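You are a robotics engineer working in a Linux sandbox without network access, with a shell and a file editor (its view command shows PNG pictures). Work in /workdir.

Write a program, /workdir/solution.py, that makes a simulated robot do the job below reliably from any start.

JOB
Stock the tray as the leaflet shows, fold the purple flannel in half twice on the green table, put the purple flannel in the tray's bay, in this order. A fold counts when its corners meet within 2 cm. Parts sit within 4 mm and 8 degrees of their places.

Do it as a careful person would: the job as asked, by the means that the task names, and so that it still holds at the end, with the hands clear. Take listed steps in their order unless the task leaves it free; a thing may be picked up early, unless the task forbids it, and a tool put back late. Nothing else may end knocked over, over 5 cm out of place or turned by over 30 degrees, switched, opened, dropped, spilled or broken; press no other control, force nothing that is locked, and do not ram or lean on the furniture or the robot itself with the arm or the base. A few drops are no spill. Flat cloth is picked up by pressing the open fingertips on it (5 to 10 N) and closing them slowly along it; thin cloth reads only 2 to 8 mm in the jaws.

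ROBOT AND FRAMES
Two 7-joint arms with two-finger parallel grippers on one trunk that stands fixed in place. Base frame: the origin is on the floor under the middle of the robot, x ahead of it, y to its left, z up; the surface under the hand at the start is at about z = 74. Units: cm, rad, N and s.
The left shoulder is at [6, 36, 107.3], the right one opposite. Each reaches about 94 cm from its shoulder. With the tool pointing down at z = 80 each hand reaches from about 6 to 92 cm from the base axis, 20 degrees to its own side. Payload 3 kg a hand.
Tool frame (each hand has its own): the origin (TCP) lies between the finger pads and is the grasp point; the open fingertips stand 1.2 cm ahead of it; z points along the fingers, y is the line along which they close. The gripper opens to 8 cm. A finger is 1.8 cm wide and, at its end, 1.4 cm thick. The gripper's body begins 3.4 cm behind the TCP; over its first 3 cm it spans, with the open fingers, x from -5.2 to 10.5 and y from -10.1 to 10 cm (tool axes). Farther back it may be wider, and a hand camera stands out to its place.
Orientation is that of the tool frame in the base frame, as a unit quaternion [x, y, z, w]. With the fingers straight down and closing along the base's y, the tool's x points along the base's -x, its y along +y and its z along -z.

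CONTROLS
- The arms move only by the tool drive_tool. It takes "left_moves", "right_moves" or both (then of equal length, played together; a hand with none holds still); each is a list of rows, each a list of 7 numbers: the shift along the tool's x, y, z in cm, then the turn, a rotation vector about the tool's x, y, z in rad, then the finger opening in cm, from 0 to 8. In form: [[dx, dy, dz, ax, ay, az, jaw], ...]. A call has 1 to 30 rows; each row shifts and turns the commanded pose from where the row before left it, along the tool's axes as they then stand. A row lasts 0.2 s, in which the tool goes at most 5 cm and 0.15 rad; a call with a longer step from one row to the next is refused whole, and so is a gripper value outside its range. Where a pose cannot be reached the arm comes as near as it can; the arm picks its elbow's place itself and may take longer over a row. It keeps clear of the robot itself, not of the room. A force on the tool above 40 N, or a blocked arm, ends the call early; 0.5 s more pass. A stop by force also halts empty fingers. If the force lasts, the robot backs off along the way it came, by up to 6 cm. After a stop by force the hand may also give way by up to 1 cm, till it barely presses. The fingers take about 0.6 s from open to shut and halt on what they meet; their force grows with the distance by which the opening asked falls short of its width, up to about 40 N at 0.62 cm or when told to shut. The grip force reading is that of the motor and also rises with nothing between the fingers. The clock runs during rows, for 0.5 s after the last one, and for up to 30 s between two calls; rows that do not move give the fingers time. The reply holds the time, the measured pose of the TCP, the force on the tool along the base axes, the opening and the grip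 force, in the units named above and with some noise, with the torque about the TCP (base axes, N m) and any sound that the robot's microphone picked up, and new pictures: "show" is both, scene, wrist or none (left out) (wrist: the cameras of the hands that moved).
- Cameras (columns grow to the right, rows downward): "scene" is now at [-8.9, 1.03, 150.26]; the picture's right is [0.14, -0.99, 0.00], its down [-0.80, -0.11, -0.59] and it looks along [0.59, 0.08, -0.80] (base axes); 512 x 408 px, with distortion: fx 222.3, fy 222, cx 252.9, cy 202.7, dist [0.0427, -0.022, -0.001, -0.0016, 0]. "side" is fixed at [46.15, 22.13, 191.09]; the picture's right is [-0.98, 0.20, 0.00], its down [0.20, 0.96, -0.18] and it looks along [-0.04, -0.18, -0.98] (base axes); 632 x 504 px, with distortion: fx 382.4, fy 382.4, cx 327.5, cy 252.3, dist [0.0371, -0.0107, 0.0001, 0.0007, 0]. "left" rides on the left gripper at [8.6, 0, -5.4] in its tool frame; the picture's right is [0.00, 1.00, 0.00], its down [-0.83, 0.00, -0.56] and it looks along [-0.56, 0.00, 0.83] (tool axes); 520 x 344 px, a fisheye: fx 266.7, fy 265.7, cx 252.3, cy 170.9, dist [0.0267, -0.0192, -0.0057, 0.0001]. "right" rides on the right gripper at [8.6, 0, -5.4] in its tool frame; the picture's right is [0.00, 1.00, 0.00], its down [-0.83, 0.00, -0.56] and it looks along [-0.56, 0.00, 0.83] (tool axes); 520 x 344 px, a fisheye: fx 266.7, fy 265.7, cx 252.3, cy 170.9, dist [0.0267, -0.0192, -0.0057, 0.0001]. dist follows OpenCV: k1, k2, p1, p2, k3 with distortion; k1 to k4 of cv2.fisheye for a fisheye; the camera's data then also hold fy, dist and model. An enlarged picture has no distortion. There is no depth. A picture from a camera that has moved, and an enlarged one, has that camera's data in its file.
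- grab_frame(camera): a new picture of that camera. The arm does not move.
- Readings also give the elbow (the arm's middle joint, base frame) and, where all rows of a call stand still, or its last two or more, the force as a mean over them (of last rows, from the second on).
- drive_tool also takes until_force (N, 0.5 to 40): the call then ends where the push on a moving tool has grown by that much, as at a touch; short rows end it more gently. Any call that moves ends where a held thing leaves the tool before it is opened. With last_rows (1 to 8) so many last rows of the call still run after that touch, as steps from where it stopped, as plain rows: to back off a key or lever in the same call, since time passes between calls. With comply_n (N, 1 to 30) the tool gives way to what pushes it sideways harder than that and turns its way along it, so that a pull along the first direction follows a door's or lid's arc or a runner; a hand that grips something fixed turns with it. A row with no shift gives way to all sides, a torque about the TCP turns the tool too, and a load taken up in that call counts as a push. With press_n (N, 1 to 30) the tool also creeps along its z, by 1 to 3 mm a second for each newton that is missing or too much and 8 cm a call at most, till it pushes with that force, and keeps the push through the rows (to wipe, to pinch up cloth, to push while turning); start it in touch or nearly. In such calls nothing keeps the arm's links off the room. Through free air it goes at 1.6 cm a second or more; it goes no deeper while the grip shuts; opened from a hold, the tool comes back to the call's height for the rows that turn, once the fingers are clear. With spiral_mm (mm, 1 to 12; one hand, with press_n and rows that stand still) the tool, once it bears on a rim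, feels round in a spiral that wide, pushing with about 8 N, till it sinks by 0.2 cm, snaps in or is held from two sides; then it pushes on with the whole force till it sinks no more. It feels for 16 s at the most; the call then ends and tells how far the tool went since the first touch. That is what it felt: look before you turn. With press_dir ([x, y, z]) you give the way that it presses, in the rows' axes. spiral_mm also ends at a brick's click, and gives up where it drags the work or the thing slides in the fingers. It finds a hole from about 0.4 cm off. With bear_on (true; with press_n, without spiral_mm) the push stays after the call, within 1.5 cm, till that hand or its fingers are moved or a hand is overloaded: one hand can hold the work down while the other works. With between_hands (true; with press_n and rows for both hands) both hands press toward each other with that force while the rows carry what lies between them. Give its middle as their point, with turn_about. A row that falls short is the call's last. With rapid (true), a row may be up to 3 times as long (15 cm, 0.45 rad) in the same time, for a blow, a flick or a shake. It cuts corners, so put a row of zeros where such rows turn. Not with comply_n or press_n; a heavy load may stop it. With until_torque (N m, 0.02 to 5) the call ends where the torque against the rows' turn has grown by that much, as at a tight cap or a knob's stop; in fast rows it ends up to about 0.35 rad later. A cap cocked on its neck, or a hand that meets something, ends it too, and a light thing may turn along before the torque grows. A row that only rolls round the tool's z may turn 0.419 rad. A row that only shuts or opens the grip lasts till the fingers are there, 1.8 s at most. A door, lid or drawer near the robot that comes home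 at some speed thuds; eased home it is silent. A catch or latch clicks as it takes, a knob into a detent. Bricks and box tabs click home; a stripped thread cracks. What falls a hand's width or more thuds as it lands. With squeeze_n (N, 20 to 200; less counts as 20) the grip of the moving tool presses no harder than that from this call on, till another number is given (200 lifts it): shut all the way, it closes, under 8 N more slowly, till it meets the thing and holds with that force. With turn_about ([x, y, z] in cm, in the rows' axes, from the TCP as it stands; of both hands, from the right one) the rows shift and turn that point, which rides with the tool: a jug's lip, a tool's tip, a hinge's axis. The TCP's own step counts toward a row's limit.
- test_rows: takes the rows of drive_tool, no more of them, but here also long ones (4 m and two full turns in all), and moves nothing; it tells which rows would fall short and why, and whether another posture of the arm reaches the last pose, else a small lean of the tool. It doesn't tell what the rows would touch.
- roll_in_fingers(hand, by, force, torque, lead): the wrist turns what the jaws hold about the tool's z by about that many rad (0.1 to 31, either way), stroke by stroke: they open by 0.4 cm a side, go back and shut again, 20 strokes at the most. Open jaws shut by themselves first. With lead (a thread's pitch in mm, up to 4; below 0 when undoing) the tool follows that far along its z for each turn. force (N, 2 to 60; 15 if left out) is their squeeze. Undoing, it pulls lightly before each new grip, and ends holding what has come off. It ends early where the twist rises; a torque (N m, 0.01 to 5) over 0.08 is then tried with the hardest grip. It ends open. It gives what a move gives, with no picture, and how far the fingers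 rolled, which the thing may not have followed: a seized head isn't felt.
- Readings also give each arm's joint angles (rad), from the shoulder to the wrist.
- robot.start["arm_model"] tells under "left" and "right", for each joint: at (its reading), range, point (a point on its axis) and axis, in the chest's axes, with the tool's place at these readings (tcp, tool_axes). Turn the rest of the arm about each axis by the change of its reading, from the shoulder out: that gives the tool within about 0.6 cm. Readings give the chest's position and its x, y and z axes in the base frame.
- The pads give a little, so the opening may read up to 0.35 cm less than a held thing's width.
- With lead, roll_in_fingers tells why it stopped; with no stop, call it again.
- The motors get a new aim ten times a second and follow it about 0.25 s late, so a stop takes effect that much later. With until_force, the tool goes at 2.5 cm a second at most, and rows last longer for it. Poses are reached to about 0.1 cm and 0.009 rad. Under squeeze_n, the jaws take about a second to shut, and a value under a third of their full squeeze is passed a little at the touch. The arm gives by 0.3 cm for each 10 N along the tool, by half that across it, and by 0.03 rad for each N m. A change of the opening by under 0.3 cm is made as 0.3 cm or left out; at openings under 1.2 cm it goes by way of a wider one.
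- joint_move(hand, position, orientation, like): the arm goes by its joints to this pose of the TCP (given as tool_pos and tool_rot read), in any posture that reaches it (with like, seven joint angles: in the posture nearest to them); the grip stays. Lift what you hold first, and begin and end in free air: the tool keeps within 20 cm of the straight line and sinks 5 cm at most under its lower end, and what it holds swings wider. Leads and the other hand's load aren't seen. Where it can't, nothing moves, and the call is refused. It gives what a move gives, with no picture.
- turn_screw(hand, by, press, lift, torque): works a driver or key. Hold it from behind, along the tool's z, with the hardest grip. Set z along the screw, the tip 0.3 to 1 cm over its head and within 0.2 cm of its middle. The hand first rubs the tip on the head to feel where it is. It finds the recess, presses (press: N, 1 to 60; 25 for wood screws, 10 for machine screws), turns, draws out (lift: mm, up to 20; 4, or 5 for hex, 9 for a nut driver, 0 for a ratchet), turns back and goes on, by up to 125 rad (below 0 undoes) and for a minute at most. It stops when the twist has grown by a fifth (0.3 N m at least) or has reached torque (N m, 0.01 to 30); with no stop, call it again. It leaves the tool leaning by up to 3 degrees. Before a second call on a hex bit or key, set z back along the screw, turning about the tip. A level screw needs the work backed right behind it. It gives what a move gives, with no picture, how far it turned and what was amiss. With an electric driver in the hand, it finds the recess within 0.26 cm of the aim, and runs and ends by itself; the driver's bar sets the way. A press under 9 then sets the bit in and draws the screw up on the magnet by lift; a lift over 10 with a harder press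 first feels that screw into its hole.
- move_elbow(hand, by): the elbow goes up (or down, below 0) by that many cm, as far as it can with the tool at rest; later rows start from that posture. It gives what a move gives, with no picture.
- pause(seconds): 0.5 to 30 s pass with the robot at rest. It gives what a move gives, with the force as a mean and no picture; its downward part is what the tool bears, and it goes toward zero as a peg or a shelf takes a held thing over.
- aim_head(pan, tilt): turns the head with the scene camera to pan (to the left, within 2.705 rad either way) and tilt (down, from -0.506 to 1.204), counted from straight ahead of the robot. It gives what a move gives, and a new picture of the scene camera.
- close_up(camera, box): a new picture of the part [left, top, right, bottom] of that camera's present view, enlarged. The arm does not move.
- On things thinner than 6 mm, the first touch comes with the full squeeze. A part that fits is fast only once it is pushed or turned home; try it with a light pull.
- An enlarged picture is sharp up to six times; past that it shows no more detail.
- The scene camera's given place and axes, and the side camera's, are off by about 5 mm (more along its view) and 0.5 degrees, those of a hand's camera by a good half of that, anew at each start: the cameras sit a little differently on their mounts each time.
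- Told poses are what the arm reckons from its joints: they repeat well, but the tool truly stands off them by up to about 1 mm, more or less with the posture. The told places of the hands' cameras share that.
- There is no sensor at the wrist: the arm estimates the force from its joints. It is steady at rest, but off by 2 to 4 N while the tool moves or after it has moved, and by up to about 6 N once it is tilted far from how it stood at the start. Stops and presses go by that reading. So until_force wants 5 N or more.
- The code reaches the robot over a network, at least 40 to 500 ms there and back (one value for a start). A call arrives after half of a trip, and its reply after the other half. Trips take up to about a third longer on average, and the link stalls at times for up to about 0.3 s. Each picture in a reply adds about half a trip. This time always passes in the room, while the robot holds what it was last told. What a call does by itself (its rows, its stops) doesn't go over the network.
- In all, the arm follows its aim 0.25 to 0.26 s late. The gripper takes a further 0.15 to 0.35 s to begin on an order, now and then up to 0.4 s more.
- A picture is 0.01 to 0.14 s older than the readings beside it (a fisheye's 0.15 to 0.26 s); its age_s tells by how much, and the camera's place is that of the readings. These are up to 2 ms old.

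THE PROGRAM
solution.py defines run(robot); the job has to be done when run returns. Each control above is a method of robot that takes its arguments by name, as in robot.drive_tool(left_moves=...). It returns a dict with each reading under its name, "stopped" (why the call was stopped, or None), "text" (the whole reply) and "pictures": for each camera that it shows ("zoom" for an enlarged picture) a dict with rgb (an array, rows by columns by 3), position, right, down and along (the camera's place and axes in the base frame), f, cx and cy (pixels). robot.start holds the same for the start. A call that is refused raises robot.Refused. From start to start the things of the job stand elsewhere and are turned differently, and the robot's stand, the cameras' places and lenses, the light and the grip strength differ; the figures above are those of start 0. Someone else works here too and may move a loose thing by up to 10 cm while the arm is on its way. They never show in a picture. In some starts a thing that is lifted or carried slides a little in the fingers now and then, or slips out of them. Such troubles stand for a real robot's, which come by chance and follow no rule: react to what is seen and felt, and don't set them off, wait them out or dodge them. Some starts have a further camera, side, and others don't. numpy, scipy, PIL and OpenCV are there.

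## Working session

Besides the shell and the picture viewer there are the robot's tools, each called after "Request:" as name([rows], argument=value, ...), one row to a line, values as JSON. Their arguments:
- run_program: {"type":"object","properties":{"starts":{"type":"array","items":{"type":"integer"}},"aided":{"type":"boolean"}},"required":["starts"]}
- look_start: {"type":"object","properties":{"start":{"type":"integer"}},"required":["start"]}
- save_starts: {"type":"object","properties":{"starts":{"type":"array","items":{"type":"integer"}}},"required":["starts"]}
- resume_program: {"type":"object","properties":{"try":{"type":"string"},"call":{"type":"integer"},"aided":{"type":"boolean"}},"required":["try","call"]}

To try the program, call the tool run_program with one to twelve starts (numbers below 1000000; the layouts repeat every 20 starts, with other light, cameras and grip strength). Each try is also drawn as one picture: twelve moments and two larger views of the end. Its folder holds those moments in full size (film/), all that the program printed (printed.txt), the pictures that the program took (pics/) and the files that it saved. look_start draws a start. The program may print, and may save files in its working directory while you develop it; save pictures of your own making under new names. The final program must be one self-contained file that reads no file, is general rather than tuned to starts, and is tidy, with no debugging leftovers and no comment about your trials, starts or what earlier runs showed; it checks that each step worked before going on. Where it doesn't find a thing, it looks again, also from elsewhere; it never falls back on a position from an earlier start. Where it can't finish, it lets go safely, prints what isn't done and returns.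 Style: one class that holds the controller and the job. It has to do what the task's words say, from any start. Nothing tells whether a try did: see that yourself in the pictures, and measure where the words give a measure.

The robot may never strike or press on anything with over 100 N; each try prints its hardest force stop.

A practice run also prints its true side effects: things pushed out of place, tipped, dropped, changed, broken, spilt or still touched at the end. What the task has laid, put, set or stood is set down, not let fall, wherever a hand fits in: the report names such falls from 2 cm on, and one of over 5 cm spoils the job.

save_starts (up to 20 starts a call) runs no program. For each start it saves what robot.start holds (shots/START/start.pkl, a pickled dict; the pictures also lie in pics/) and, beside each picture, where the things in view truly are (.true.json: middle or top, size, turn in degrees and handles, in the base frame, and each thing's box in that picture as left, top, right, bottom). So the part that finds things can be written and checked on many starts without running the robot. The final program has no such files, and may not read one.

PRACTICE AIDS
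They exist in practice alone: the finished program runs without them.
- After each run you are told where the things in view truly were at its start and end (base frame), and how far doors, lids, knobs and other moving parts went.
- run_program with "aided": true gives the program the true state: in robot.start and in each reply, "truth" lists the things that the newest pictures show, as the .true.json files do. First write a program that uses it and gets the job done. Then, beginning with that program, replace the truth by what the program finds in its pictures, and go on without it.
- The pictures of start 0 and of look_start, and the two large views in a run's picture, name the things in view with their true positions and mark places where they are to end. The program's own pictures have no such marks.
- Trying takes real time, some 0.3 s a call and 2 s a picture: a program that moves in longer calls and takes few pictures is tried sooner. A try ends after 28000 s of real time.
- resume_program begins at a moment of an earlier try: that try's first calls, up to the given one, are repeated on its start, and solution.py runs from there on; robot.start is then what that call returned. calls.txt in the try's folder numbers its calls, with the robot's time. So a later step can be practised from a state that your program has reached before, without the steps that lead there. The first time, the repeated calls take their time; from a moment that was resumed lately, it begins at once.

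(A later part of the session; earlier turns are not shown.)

Request:
run_program(starts=[166,167,168,169,170,171,172,173,174,176,182,184], aided=true)

```text
start 166: the program ran to its end; ended at 714 s after 338 calls; force stops 0; side effects: none; picture: runs/044_start166/film.png
truly, at the start (base frame, cm): little green bottle middle [43.8, 15.6, 78.0], turned 133.0 degrees; little pink bottle middle [43.4, 50.2, 78.0], turned -17.0 degrees; little black bottle middle [45.4, 57.9, 78.0], turned 121.0 degrees; little yellow bottle middle [42.5, 38.5, 78.0], turned -16.0 degrees; blue tumbler middle [39.0, 27.2, 78.0], turned -111.0 degrees; soap dish middle [52.8, 7.6, 75.0], turned -112.0 degrees; guest soap middle [41.6, 1.8, 75.2], turned -121.0 degrees; purple flannel middle [54.8, -29.4, 75.6], its own corners [[49.4, -26.8, 74.3], [51.0, -42.8, 74.4], [57.0, -39.6, 74.3], [64.0, -19.9, 74.3]], 39% lying open; green table top [73.4, 5.0, 74.0], turned -90.0 degrees; tray's bay top [60.4, 24.8, 74.6], turned -90.0 degrees; welcome tray middle [60.4, 32.0, 75.4], turned -90.0 degrees
truly, at the end (base frame, cm): little green bottle middle [68.4, 47.1, 78.6], turned -90.0 degrees; little pink bottle middle [43.4, 50.2, 78.0], turned -17.0 degrees; little black bottle middle [45.4, 57.9, 78.0], turned 121.0 degrees; little yellow bottle middle [42.5, 38.5, 78.0], turned -16.0 degrees; blue tumbler middle [39.0, 27.2, 78.0], turned -111.0 degrees; soap dish middle [60.5, 24.9, 75.6], turned 0.0 degrees; guest soap middle [39.6, -0.3, 75.2], turned -124.0 degrees; purple flannel middle [55.5, -7.2, 74.4], its own corners [[40.9, -22.3, 74.3], [69.8, -20.8, 75.9], [69.7, 7.6, 75.5], [40.5, 6.1, 74.3]], 100% lying open; green table top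 [73.4, 5.0, 74.0], turned -90.0 degrees; tray's bay top [60.4, 24.8, 74.6], turned -90.0 degrees; welcome tray middle [60.4, 32.0, 75.4], turned -90.0 degrees; leaflet middle [94.2, 21.8, 87.3], turned -107.0 degrees

start 167: the program ran to its end; ended at 646 s after 289 calls; force stops 0; side effects: hk face cloth is still touched; picture: runs/044_start167/film.png
truly, at the start (base frame, cm): little green bottle middle [35.4, 39.3, 78.0], turned 28.0 degrees; little pink bottle middle [41.4, 25.4, 78.0], turned 18.0 degrees; little black bottle middle [40.9, 16.5, 78.0], turned -74.0 degrees; little yellow bottle middle [42.7, 30.8, 78.0], turned 151.0 degrees; blue tumbler middle [40.9, 8.7, 78.0], turned -91.0 degrees; soap dish middle [44.1, 39.2, 75.0], turned 12.0 degrees; guest soap middle [51.8, -0.3, 75.2], turned -179.0 degrees; purple flannel middle [57.9, -29.1, 75.8], its own corners [[55.1, -24.2, 74.3], [47.0, -37.5, 74.4], [53.2, -37.9, 77.8], [71.0, -26.7, 74.3]], 37% lying open; green table top [73.4, 0.0, 74.0], turned -90.0 degrees; tray's bay top [60.4, 19.9, 74.6], turned -90.0 degrees; welcome tray middle [60.4, 27.0, 75.4], turned -90.0 degrees
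truly, at the end (base frame, cm): little green bottle middle [35.4, 39.3, 78.0], turned 28.0 degrees; little pink bottle middle [41.4, 25.4, 78.0], turned 18.0 degrees; little black bottle middle [40.9, 16.5, 78.0], turned -74.0 degrees; little yellow bottle middle [42.7, 30.8, 78.0], turned 151.0 degrees; blue tumbler middle [65.6, 35.2, 78.6], turned -34.0 degrees; soap dish middle [55.5, 35.1, 75.6], turned 91.0 degrees; guest soap middle [55.5, 35.1, 76.3], turned -93.0 degrees; purple flannel middle [60.3, 14.8, 86.6], its own corners [[66.0, 11.9, 79.0], [65.7, 13.7, 78.9], [65.7, 14.4, 78.7], [66.1, 11.7, 81.0]], 10% lying open; green table top [73.4, 0.0, 74.0], turned -90.0 degrees; tray's bay top [60.4, 19.8, 74.6], turned -90.0 degrees; welcome tray middle [60.4, 27.0, 75.4], turned -90.0 degrees; leaflet middle [96.8, 25.1, 87.3], turned -103.0 degrees

start 168: the program ran to its end; ended at 711 s after 378 calls; force stops 0; side effects: none; picture: runs/044_start168/film.png
truly, at the start (base frame, cm): little green bottle middle [46.2, 22.8, 78.0], turned -93.0 degrees; little pink bottle middle [41.4, 25.8, 78.0], turned -86.0 degrees; little black bottle middle [46.0, 35.7, 78.0], turned 0.0 degrees; little yellow bottle middle [43.6, 0.6, 78.0], turned -10.0 degrees; blue tumbler middle [41.8, 10.5, 78.0], turned -17.0 degrees; soap dish middle [45.1, -9.2, 75.0], turned -90.0 degrees; guest soap middle [50.9, -24.7, 75.2], turned -153.0 degrees; purple flannel middle [53.4, -37.8, 75.6], its own corners [[51.1, -32.6, 74.3], [41.1, -44.6, 74.4], [47.4, -44.0, 74.9], [66.2, -37.4, 74.4]], 37% lying open; green table top [73.4, -10.0, 74.0], turned -90.0 degrees; tray's bay top [60.4, 9.8, 74.6], turned -90.0 degrees; welcome tray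 middle [60.4, 17.0, 75.4], turned -90.0 degrees
truly, at the end (base frame, cm): little green bottle middle [46.2, 22.8, 78.0], turned -93.0 degrees; little pink bottle middle [41.4, 25.8, 78.0], turned -86.0 degrees; little black bottle middle [46.0, 35.7, 78.0], turned 0.0 degrees; little yellow bottle middle [52.3, 32.1, 78.6], turned -91.0 degrees; blue tumbler middle [41.8, 10.5, 78.0], turned -17.0 degrees; soap dish middle [60.5, 9.9, 75.6], turned -31.0 degrees; guest soap middle [50.6, -21.8, 75.2], turned -126.0 degrees; purple flannel middle [58.0, -62.9, 75.3], its own corners [[65.7, -73.6, 74.6], [64.1, -52.0, 74.6], [62.2, -49.3, 74.6], [67.4, -70.3, 74.3]], 35% lying open; green table top [73.4, -10.0, 74.0], turned -90.0 degrees; tray's bay top [60.4, 9.8, 74.6], turned -90.0 degrees; welcome tray middle [60.4, 17.0, 75.4], turned -90.0 degrees; leaflet middle [91.5, 24.9, 87.3], turned -85.0 degrees

start 169: the program ran to its end; ended at 716 s after 386 calls; force stops 0; side effects: none; picture: runs/044_start169/film.png
truly, at the start (base frame, cm): little green bottle middle [55.3, 47.6, 78.0], turned 177.0 degrees; little pink bottle middle [49.8, 19.7, 78.0], turned -100.0 degrees; little black bottle middle [45.7, 12.4, 78.0], turned -35.0 degrees; little yellow bottle middle [42.7, 39.4, 78.0], turned -11.0 degrees; blue tumbler middle [45.2, 30.8, 78.0], turned 169.0 degrees; soap dish middle [46.4, 1.0, 75.0], turned 106.0 degrees; guest soap middle [48.4, -9.3, 75.2], turned 105.0 degrees; purple flannel middle [62.0, -33.9, 75.8], its own corners [[58.8, -29.4, 74.3], [51.1, -43.1, 74.4], [58.0, -41.6, 77.9], [75.5, -30.3, 74.3]], 38% lying open; green table top [78.4, -5.0, 74.0], turned -90.0 degrees; tray's bay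 top [65.4, 14.8, 74.6], turned -90.0 degrees; welcome tray middle [65.4, 22.0, 75.4], turned -90.0 degrees; leaflet middle [92.3, 20.4, 87.3], turned -86.0 degrees
truly, at the end (base frame, cm): little green bottle middle [55.3, 47.6, 78.0], turned 177.0 degrees; little pink bottle middle [49.8, 19.7, 78.0], turned -100.0 degrees; little black bottle middle [45.7, 12.4, 78.0], turned -35.0 degrees; little yellow bottle middle [42.7, 39.4, 78.0], turned -11.0 degrees; blue tumbler middle [45.2, 30.8, 78.0], turned 169.0 degrees; soap dish middle [65.4, 14.9, 75.6], turned 150.0 degrees; guest soap middle [48.4, -9.1, 75.2], turned 107.0 degrees; purple flannel middle [61.2, -14.9, 74.5], its own corners [[75.6, -30.1, 74.7], [75.3, -1.4, 75.9], [46.7, -0.8, 74.3], [46.4, -28.9, 74.3]], 99% lying open; green table top [78.4, -5.0, 74.0], turned -90.0 degrees; tray's bay top [65.4, 14.8, 74.6], turned -90.0 degrees; welcome tray middle [65.4, 22.0, 75.4], turned -90.0 degrees; leaflet middle [92.3, 20.4, 87.3], turned -86.0 degrees

start 170: the program ran to its end; ended at 650 s after 326 calls; force stops 0; side effects: hk face cloth is still touched; picture: runs/044_start170/film.png
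truly, at the start (base frame, cm): little green bottle middle [49.0, 60.7, 78.0], turned 80.0 degrees; little pink bottle middle [46.5, 55.5, 78.0], turned 176.0 degrees; little black bottle middle [42.5, 32.6, 78.0], turned -27.0 degrees; little yellow bottle middle [45.8, 42.8, 78.0], turned 30.0 degrees; blue tumbler middle [41.7, 23.0, 78.0], turned 93.0 degrees; soap dish middle [40.0, 11.6, 75.0], turned -92.0 degrees; guest soap middle [52.8, -13.4, 75.2], turned 47.0 degrees; purple flannel middle [62.4, -35.1, 75.8], its own corners [[58.3, -30.5, 74.3], [53.1, -46.2, 74.4], [62.0, -42.3, 75.1], [74.0, -28.7, 74.3]], 39% lying open; green table top [73.4, 0.0, 74.0], turned -90.0 degrees; tray's bay top [60.4, 19.8, 74.6], turned -90.0 degrees; welcome tray middle [60.4, 27.0, 75.4], turned -90.0 degrees
truly, at the end (base frame, cm): little green bottle middle [49.0, 60.7, 78.0], turned 80.0 degrees; little pink bottle middle [46.5, 55.5, 78.0], turned 176.0 degrees; little black bottle middle [42.5, 32.6, 78.0], turned -27.0 degrees; little yellow bottle middle [45.8, 42.8, 78.0], turned 30.0 degrees; blue tumbler middle [41.7, 23.0, 78.0], turned 93.0 degrees; soap dish middle [60.5, 19.9, 75.6], turned 60.0 degrees; guest soap middle [51.1, -13.6, 75.2], turned 71.0 degrees; purple flannel middle [60.6, 15.2, 85.8], its own corners [[68.0, 15.7, 80.0], [68.4, 13.5, 81.8], [67.0, 17.6, 77.4], [66.4, 16.2, 77.8]], 9% lying open; green table top [73.4, 0.0, 74.0], turned -90.0 degrees; tray's bay top [60.4, 19.8, 74.6], turned -90.0 degrees; welcome tray middle [60.4, 27.0, 75.4], turned -90.0 degrees; leaflet middle [91.5, 41.0, 87.3], turned -74.0 degrees

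start 171: the program ran to its end; ended at 731 s after 280 calls; force stops 0; side effects: none; picture: runs/044_start171/film.png
truly, at the start (base frame, cm): little green bottle middle [44.9, 22.7, 78.0], turned 7.0 degrees; little pink bottle middle [49.2, 13.4, 78.0], turned -25.0 degrees; little black bottle middle [60.4, 38.5, 78.0], turned 171.0 degrees; little yellow bottle middle [46.2, 42.9, 78.0], turned -2.0 degrees; blue tumbler middle [48.2, 2.9, 78.0], turned -83.0 degrees; soap dish middle [50.8, -16.4, 75.0], turned -113.0 degrees; guest soap middle [62.7, -13.5, 75.2], turned -11.0 degrees; purple flannel middle [62.2, -43.1, 75.7], its own corners [[59.9, -38.1, 74.3], [50.5, -51.3, 74.4], [57.7, -52.2, 74.8], [75.0, -40.9, 74.3]], 38% lying open; green table top [78.4, -10.0, 74.0], turned -90.0 degrees; tray's bay top [65.4, 9.8, 74.6], turned -90.0 degrees; welcome tray middle [65.4, 17.0, 75.4], turned -90.0 degrees; leaflet middle [95.6, 12.0, 87.3], turned -91.0 degrees
truly, at the end (base frame, cm): little green bottle middle [44.9, 22.7, 78.0], turned 7.0 degrees; little pink bottle middle [49.2, 13.4, 78.0], turned -25.0 degrees; little black bottle middle [60.4, 38.5, 78.0], turned 171.0 degrees; little yellow bottle middle [46.2, 42.9, 78.0], turned -2.0 degrees; blue tumbler middle [70.5, 25.1, 78.6], turned -82.0 degrees; soap dish middle [60.5, 25.1, 76.0], turned 90.0 degrees; guest soap middle [60.4, 25.2, 76.7], turned 91.0 degrees; purple flannel middle [67.8, -25.5, 74.5], its own corners [[71.7, -13.9, 75.2], [67.5, -42.9, 75.8], [51.3, -33.6, 75.3], [61.9, -6.9, 74.3]], 75% lying open; green table top [78.4, -10.0, 74.0], turned -90.0 degrees; tray's bay top [65.4, 9.8, 74.6], turned -90.0 degrees; welcome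 tray middle [65.4, 17.0, 75.4], turned -90.0 degrees

start 172: the program ran to its end; ended at 446 s after 242 calls; force stops 0; side effects: none; picture: runs/044_start172/film.png
truly, at the start (base frame, cm): little green bottle middle [41.5, 38.8, 78.0], turned 155.0 degrees; little pink bottle middle [41.8, 9.8, 78.0], turned -150.0 degrees; little black bottle middle [40.8, 0.4, 78.0], turned 94.0 degrees; little yellow bottle middle [52.8, 40.6, 78.0], turned 172.0 degrees; blue tumbler middle [43.2, 20.5, 78.0], turned -122.0 degrees; soap dish middle [39.8, -13.9, 75.0], turned -149.0 degrees; guest soap middle [49.6, -14.4, 75.2], turned 79.0 degrees; purple flannel middle [65.1, -36.4, 75.7], its own corners [[60.9, -32.4, 74.3], [57.9, -48.5, 74.4], [63.8, -46.1, 74.9], [75.4, -30.3, 74.4]], 37% lying open; green table top [73.4, -10.0, 74.0], turned -90.0 degrees; tray's bay top [60.4, 9.8, 74.6], turned -90.0 degrees; welcome tray middle [60.4, 17.0, 75.4], turned -90.0 degrees; leaflet middle [87.5, 9.4, 87.3], turned -88.0 degrees
truly, at the end (base frame, cm): little green bottle middle [41.5, 38.8, 78.0], turned 155.0 degrees; little pink bottle middle [41.8, 9.8, 78.0], turned -150.0 degrees; little black bottle middle [57.6, 32.2, 78.6], turned -88.0 degrees; little yellow bottle middle [52.8, 40.6, 78.0], turned 172.0 degrees; blue tumbler middle [43.2, 20.5, 78.0], turned -122.0 degrees; soap dish middle [60.5, 10.0, 75.6], turned -30.0 degrees; guest soap middle [49.6, -14.4, 75.2], turned 79.0 degrees; purple flannel middle [65.1, -36.4, 75.7], its own corners [[60.9, -32.4, 74.3], [57.9, -48.5, 74.4], [63.8, -46.1, 74.9], [75.4, -30.3, 74.4]], 37% lying open; green table top [73.4, -10.0, 74.0], turned -90.0 degrees; tray's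 bay top [60.4, 9.8, 74.6], turned -90.0 degrees

start 173: the program ran to its end; ended at 713 s after 370 calls; force stops 0; side effects: none; picture: runs/044_start173/film.png
truly, at the start (base frame, cm): little green bottle middle [34.5, 20.2, 78.0], turned 48.0 degrees; little pink bottle middle [28.9, 37.5, 78.0], turned 54.0 degrees; little black bottle middle [33.5, 28.9, 78.0], turned 93.0 degrees; little yellow bottle middle [25.7, 12.7, 78.0], turned -107.0 degrees; blue tumbler middle [32.2, 12.6, 78.0], turned -75.0 degrees; soap dish middle [31.2, -0.2, 75.0], turned 92.0 degrees; guest soap middle [40.6, -8.3, 75.2], turned 162.0 degrees; purple flannel middle [49.8, -33.7, 75.6], its own corners [[46.5, -28.9, 74.3], [39.0, -42.8, 74.4], [45.6, -43.3, 74.6], [63.2, -29.9, 74.3]], 40% lying open; green table top [63.4, -5.0, 74.0], turned -90.0 degrees; tray's bay top [50.4, 14.8, 74.6], turned -90.0 degrees; welcome tray middle [50.4, 22.0, 75.4], turned -90.0 degrees; leaflet middle [83.4, 26.3, 87.3], turned -95.0 degrees
truly, at the end (base frame, cm): little green bottle middle [34.5, 20.2, 78.0], turned 48.0 degrees; little pink bottle middle [28.9, 37.5, 78.0], turned 54.0 degrees; little black bottle middle [33.5, 28.9, 78.0], turned 93.0 degrees; little yellow bottle middle [25.7, 12.7, 78.0], turned -107.0 degrees; blue tumbler middle [32.2, 12.6, 78.0], turned -75.0 degrees; soap dish middle [50.4, 15.0, 75.6], turned 150.0 degrees; guest soap middle [40.6, -8.3, 75.2], turned 162.0 degrees; purple flannel middle [50.2, -54.1, 74.3], its own corners [[45.0, -33.8, 74.3], [30.4, -59.4, 74.3], [55.8, -74.0, 74.3], [69.5, -48.9, 75.0]], 100% lying open; green table top [63.4, -5.0, 74.0], turned -90.0 degrees; tray's bay top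 [50.4, 14.8, 74.6], turned -90.0 degrees; welcome tray middle [50.4, 22.0, 75.4], turned -90.0 degrees; leaflet middle [83.4, 26.3, 87.3], turned -95.0 degrees

start 174: the program ran to its end; ended at 648 s after 275 calls; force stops 0; side effects: hk face cloth is still touched; picture: runs/044_start174/film.png
truly, at the start (base frame, cm): little green bottle middle [43.3, 39.1, 78.0], turned -157.0 degrees; little pink bottle middle [56.3, -18.3, 78.0], turned 91.0 degrees; little black bottle middle [44.4, 33.2, 78.0], turned -180.0 degrees; little yellow bottle middle [38.3, 26.5, 78.0], turned -133.0 degrees; blue tumbler middle [41.5, 18.6, 78.0], turned -94.0 degrees; soap dish middle [42.3, 6.9, 75.0], turned -64.0 degrees; guest soap middle [47.2, -19.7, 75.2], turned -180.0 degrees; purple flannel middle [57.8, -38.4, 75.7], its own corners [[55.1, -33.5, 74.3], [47.2, -46.8, 74.4], [53.1, -46.6, 76.2], [71.3, -35.2, 74.3]], 37% lying open; green table top [73.4, -10.0, 74.0], turned -90.0 degrees; tray's bay top [60.4, 9.8, 74.6], turned -90.0 degrees; welcome tray middle [60.4, 17.0, 75.4], turned -90.0 degrees
truly, at the end (base frame, cm): little green bottle middle [43.3, 39.1, 78.0], turned -157.0 degrees; little pink bottle middle [63.2, 32.2, 78.6], turned -88.0 degrees; little black bottle middle [44.4, 33.2, 78.0], turned -180.0 degrees; little yellow bottle middle [38.3, 26.5, 78.0], turned -133.0 degrees; blue tumbler middle [41.5, 18.6, 78.0], turned -94.0 degrees; soap dish middle [55.4, 25.2, 75.6], turned 90.0 degrees; guest soap middle [55.5, 25.1, 76.3], turned 89.0 degrees; purple flannel middle [60.3, 4.8, 86.5], its own corners [[65.3, 5.9, 78.6], [67.4, 3.0, 81.0], [66.8, 4.4, 79.0], [65.7, 5.1, 79.0]], 10% lying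 open; green table top [73.4, -10.0, 74.0], turned -90.0 degrees; tray's bay top [60.4, 9.8, 74.6], turned -90.0 degrees; welcome tray middle [60.4, 17.0, 75.4], turned -90.0 degrees; leaflet middle [91.5, 10.2, 87.3], turned -97.0 degrees

start 176: the program ran to its end; ended at 644 s after 326 calls; force stops 1, the hardest at 42 N; side effects: hk face cloth is still touched; picture: runs/044_start176/film.png
truly, at the start (base frame, cm): little green bottle middle [30.0, 39.3, 78.0], turned -135.0 degrees; little pink bottle middle [31.2, -9.8, 78.0], turned 179.0 degrees; little black bottle middle [41.2, 50.3, 78.0], turned -158.0 degrees; little yellow bottle middle [35.4, 28.2, 78.0], turned 110.0 degrees; blue tumbler middle [27.1, 27.5, 78.0], turned -51.0 degrees; soap dish middle [41.8, 2.4, 75.0], turned 158.0 degrees; guest soap middle [31.5, 1.5, 75.2], turned 69.0 degrees; purple flannel middle [49.6, -22.9, 75.6], its own corners [[47.2, -18.3, 74.3], [39.2, -31.8, 74.4], [44.3, -29.8, 75.4], [62.2, -19.4, 74.3]], 36% lying open; green table top [63.4, 0.0, 74.0], turned -90.0 degrees; tray's bay top [50.4, 19.8, 74.6], turned -90.0 degrees; welcome tray middle [50.4, 27.0, 75.4], turned -90.0 degrees; leaflet middle [79.8, 37.5, 87.3], turned -104.0 degrees
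truly, at the end (base frame, cm): little green bottle middle [30.0, 39.3, 78.0], turned -135.0 degrees; little pink bottle middle [53.1, 42.2, 78.6], turned -88.0 degrees; little black bottle middle [41.2, 50.3, 78.0], turned -158.0 degrees; little yellow bottle middle [35.4, 28.2, 78.0], turned 110.0 degrees; blue tumbler middle [27.1, 27.5, 78.0], turned -51.0 degrees; soap dish middle [45.4, 35.1, 75.6], turned 91.0 degrees; guest soap middle [45.6, 35.2, 76.3], turned -92.0 degrees; purple flannel middle [50.2, 14.8, 85.7], its own corners [[56.4, 16.4, 76.5], [55.9, 12.5, 80.3], [55.7, 13.6, 78.1], [55.3, 14.0, 77.4]], 11% lying open; green table top [63.4, 0.0, 74.0], turned -90.0 degrees; tray's bay top [50.4, 19.8, 74.6], turned -90.0 degrees; welcome tray middle [50.4, 27.0, 75.4], turned -90.0 degrees; leaflet middle [79.8, 37.5, 87.3], turned -104.0 degrees

start 182: the program ran to its end; ended at 358 s after 208 calls; force stops 0; side effects: none; picture: runs/044_start182/film.png
truly, at the start (base frame, cm): little green bottle middle [58.2, 55.4, 78.0], turned -56.0 degrees; little pink bottle middle [39.1, 16.6, 78.0], turned -89.0 degrees; little black bottle middle [43.3, 51.1, 78.0], turned 84.0 degrees; little yellow bottle middle [43.6, 24.1, 78.0], turned 106.0 degrees; blue tumbler middle [39.4, 37.2, 78.0], turned -2.0 degrees; soap dish middle [40.3, 6.8, 75.0], turned 65.0 degrees; guest soap middle [47.7, -7.1, 75.2], turned -67.0 degrees; purple flannel middle [63.6, -27.2, 75.5], its own corners [[61.7, -21.7, 74.3], [51.4, -34.0, 74.4], [57.7, -36.2, 74.3], [76.8, -26.6, 74.3]], 39% lying open; green table top [73.4, 0.0, 74.0], turned -90.0 degrees; tray's bay top [60.4, 19.8, 74.6], turned -90.0 degrees; welcome tray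 middle [60.4, 27.0, 75.4], turned -90.0 degrees; leaflet middle [88.6, 35.3, 87.3], turned -90.0 degrees
truly, at the end (base frame, cm): little green bottle middle [58.2, 55.4, 78.0], turned -56.0 degrees; little pink bottle middle [39.1, 16.6, 78.0], turned -89.0 degrees; little black bottle middle [43.3, 51.1, 78.0], turned 84.0 degrees; little yellow bottle middle [43.6, 24.1, 78.0], turned 106.0 degrees; blue tumbler middle [39.4, 37.2, 78.0], turned -2.0 degrees; soap dish middle [60.4, 19.9, 75.6], turned 150.0 degrees; guest soap middle [47.7, -7.1, 75.2], turned -67.0 degrees; purple flannel middle [63.6, -27.2, 75.5], its own corners [[61.7, -21.7, 74.3], [51.4, -34.0, 74.4], [57.7, -36.2, 74.3], [76.8, -26.6, 74.3]], 39% lying open; green table top [73.4, 0.0, 74.0], turned -90.0 degrees; tray's bay top [60.4, 19.8, 74.6], turned -90.0 degrees

start 184: the program ran to its end; ended at 714 s after 337 calls; force stops 1, the hardest at 40 N; side effects: none; picture: runs/044_start184/film.png
truly, at the start (base frame, cm): little green bottle middle [39.4, 11.0, 78.0], turned 143.0 degrees; little pink bottle middle [38.3, 37.4, 78.0], turned -60.0 degrees; little black bottle middle [40.8, 17.6, 78.0], turned 5.0 degrees; little yellow bottle middle [38.1, 50.6, 78.0], turned -32.0 degrees; blue tumbler middle [49.1, -3.2, 78.0], turned 36.0 degrees; soap dish middle [35.1, 25.9, 75.0], turned 10.0 degrees; guest soap middle [41.1, 1.7, 75.2], turned -179.0 degrees; purple flannel middle [51.1, -22.9, 75.6], its own corners [[46.7, -19.5, 74.3], [44.3, -35.5, 74.4], [50.0, -32.8, 74.9], [62.5, -14.4, 74.3]], 38% lying open; green table top [68.4, 5.0, 74.0], turned -90.0 degrees; tray's bay top [55.4, 24.8, 74.6], turned -90.0 degrees;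 welcome tray middle [55.4, 32.0, 75.4], turned -90.0 degrees; leaflet middle [88.8, 22.7, 87.3], turned -73.0 degrees
truly, at the end (base frame, cm): little green bottle middle [63.6, 47.3, 78.6], turned -89.0 degrees; little pink bottle middle [38.3, 37.4, 78.0], turned -60.0 degrees; little black bottle middle [52.8, 47.1, 78.6], turned -91.0 degrees; little yellow bottle middle [38.1, 50.6, 78.0], turned -32.0 degrees; blue tumbler middle [60.6, 40.1, 78.6], turned 94.0 degrees; soap dish middle [55.4, 24.8, 75.6], turned 0.0 degrees; guest soap middle [41.1, 1.7, 75.2], turned -179.0 degrees; purple flannel middle [52.3, -6.6, 74.6], its own corners [[38.0, 7.3, 74.8], [37.7, -21.1, 74.5], [67.3, -21.0, 74.8], [66.9, 8.2, 74.9]], 99% lying open; green table top [68.4, 5.0, 74.0], turned -90.0 degrees; tray's bay top [55.4, 24.8, 74.6], turned -90.0 degrees; welcome tray middle [55.4, 32.0, 75.4], turned -90.0 degrees; leaflet middle [88.8, 22.7, 87.3], turned -73.0 degrees
```

```bash
cd /workdir; ls; wc -l src/*.py; cat m_path.py
```

```text
base.py
build.py
cam.py
cv.py
dv.py
e1.py
e10.py
e11.py
e12.py
e13.py
e14.py
e15.py
e16.py
e17.py
e18.py
e2.py
e3.py
e4.py
e5.py
e6.py
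e7.py
e8.py
e9.py
ed.py
fitlib.py
g1.py
g2.py
g3.py
g4.py
g5.py
ga.py
gb.py
gc.py
gd.py
ge.py
ge2.py
gf.py
gg.py
gh.py
gi.py
gj.py
gk.py
gl.py
gs.py
gv.py
ik.py
lab.pkl
lab_bands.pkl
lab_cases.pkl
m.py
m_car.py
m_cloth.py
m_cre.py
m_exp.py
m_lay.py
m_path.py
m_sq.py
m_str.py
m_top.py
m_var.py
m_wal.py
mk.py
mont.py
p1.py
p10.py
p11.py
p12.py
p2.py
p3.py
p4.py
p5.py
p6.py
p7.py
p8.py
p9.py
pics
pk.pkl
pkf.pkl
runs
shots
solution.py
src
src_bak1
src_bak10
src_bak2
src_bak3
src_bak4
src_bak5
src_bak6
src_bak7
src_bak8
src_bak9
start0
summ.py
t1.py
t10.py
t11.py
t12.py
t13.py
t14.py
t15.py
t16.py
t17.py
t18.py
t19.py
t2.py
t20.py
t21.py
t22.py
t23.py
t24.py
t25.py
t26.py
t27.py
t28.py
t29.py
t3.py
t30.py
t31.py
t32.py
t33.py
t34.py
t35.py
t36.py
t37.py
t38.py
t39.py
t4.py
t40.py
t41.py
t42.py
t43.py
t44.py
t45.py
t46.py
t47.py
t48.py
t49.py
t5.py
t50.py
t51.py
t52.py
t53.py
t54.py
t55.py
t6.py
t7.py
t8.py
t9.py
tt.py
v
   151 src/a2_cloth.py
   599 src/a_vision.py
   110 src/b_plan.py
   773 src/c_job.py
   449 src/d_cloth.py
    35 src/e_main.py
    57 src/z_debug.py
  2174 total

    def tr(self, tag):
        self.robot_note = self.robot.grab_frame(camera='left'); note(self, self.robot_note)
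        C = apply(inv(self.tray), np.array(TRUTH['purple flannel']['own_corners'])[self.o])
        log('  ~%s G%.2f' % (tag, norm(C[:, None, :2] - C[None, :, :2], axis=-1).max()), C.round(2).tolist(), 'gap', self.gap('left'))
        return C

    def put_in_bay(self, box):
        along, across = box.axes
        tip = box.middle - box.size[1] / 2 * across
        self.park('right')
        self.sight_tray(self.look_down('left', self.tray[:3, 3], 32))
        view, outline = self.hover_over('left', tip, across, 0, 4)
        offset = outline and side_offset(outline, tip - 6 * along, along, across, 12, 2.2)
        if offset is None or not self.pinch(
                {'left': SimpleNamespace(tip=tip + offset * across, inward=across, view=view, yaw=0)}, 4):
            return
        start = self.tool('left')
        x, y, _ = apply(inv(self.tray), start[:3, 3])
        def P(*L):
            return [within_reach('left', apply(self.tray, (0, y, z)), heading(self.tray[:, 0]), -lean * self.tray[:2, 1]) for y, z, lean in L]
        self.tr('shut'); r = np.random.default_rng(int(self.scene.rgb.sum())); U = lambda a, b: round(r.uniform(a, b), 2)
        self.move('left', [raised(start, 1)] + P((y + 1, 7, 6), (y + 2, 12, 0)), step=1.3, rest=1); self.tr('up')
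        self.move('left', P((y + 2, 17.5, 0)), step=2, rest=4); self.tr('hang')
        n = 0; t0 = self.reading['t']
        while self.holds_flannel('left') and (self.reading['t'] < 640 or n < 6):
            n += 1
            if r.random() < 0.62:
                y0, s1, s2, lean, step = U(-16.8, -14.5), U(0.5, 1.8), U(0.7, 1.2), int(r.choice((0, 0, 15, -15))), float(r.choice((1.3, 3)))
                y1 = y0 + 4 * s1
                path = [(y1, 11.5, lean), (min(y1 + 6.5 * s2, -2.5), 5, lean)]
                log('TRIAL F', y0, s1, s2, lean, step)
                self.move('left', P((y0, 17.5, lean), (y0, 15.5, lean)), step=2.5, rest=4)
                if n % 4 == 1: self.tr('pre')
            else:
                zw, y1, yf, step = U(9, 13.5), U(-15.5, -9.5), U(-6.5, -4), 1.3
                path = [(-23, zw, 0), (y1, zw, 0), ((y1 + 1.2 * yf) / 2.2, (zw + 5) / 2 - 0.3, 0), (yf, 5, 0)]
                log('TRIAL W', zw, y1, yf)
                self.move('left', P((-27, 17.5, 0), (-26, 13, 0)), step=3, rest=2)
                if n % 3 == 1:
                    self.move('left', P(*path[:2]), step=step, rest=0); self.tr('pre'); path = path[2:]
            self.move('left', P(*path), step=step, rest=2)
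            self.tr('down')
            self.move('left', P((-8, 11, 0), (-12, 17.5, 0)), step=3, rest=0)
        log('TRIALS', n, self.reading['t'] - t0)
        raise LookupError('done')

    def do(self):
        try:
            self.set_up()
            need = [n for n in SHAPES if n not in self.parts or self.parts[n][1, 3] < self.tray[1, 3] - 11]
            need += ['dish'] * ('soap' in need)
            self.tries.update({n: TRIES for n in SHAPES if n not in need})
            self.stock_tray(); CAP[0] = 640 + 70
            self.fold_and_store()
        except LookupError as e:
            log('END', e, self.reading['t'])


def run(robot):
    WelcomeTrayJob(robot).do()
```

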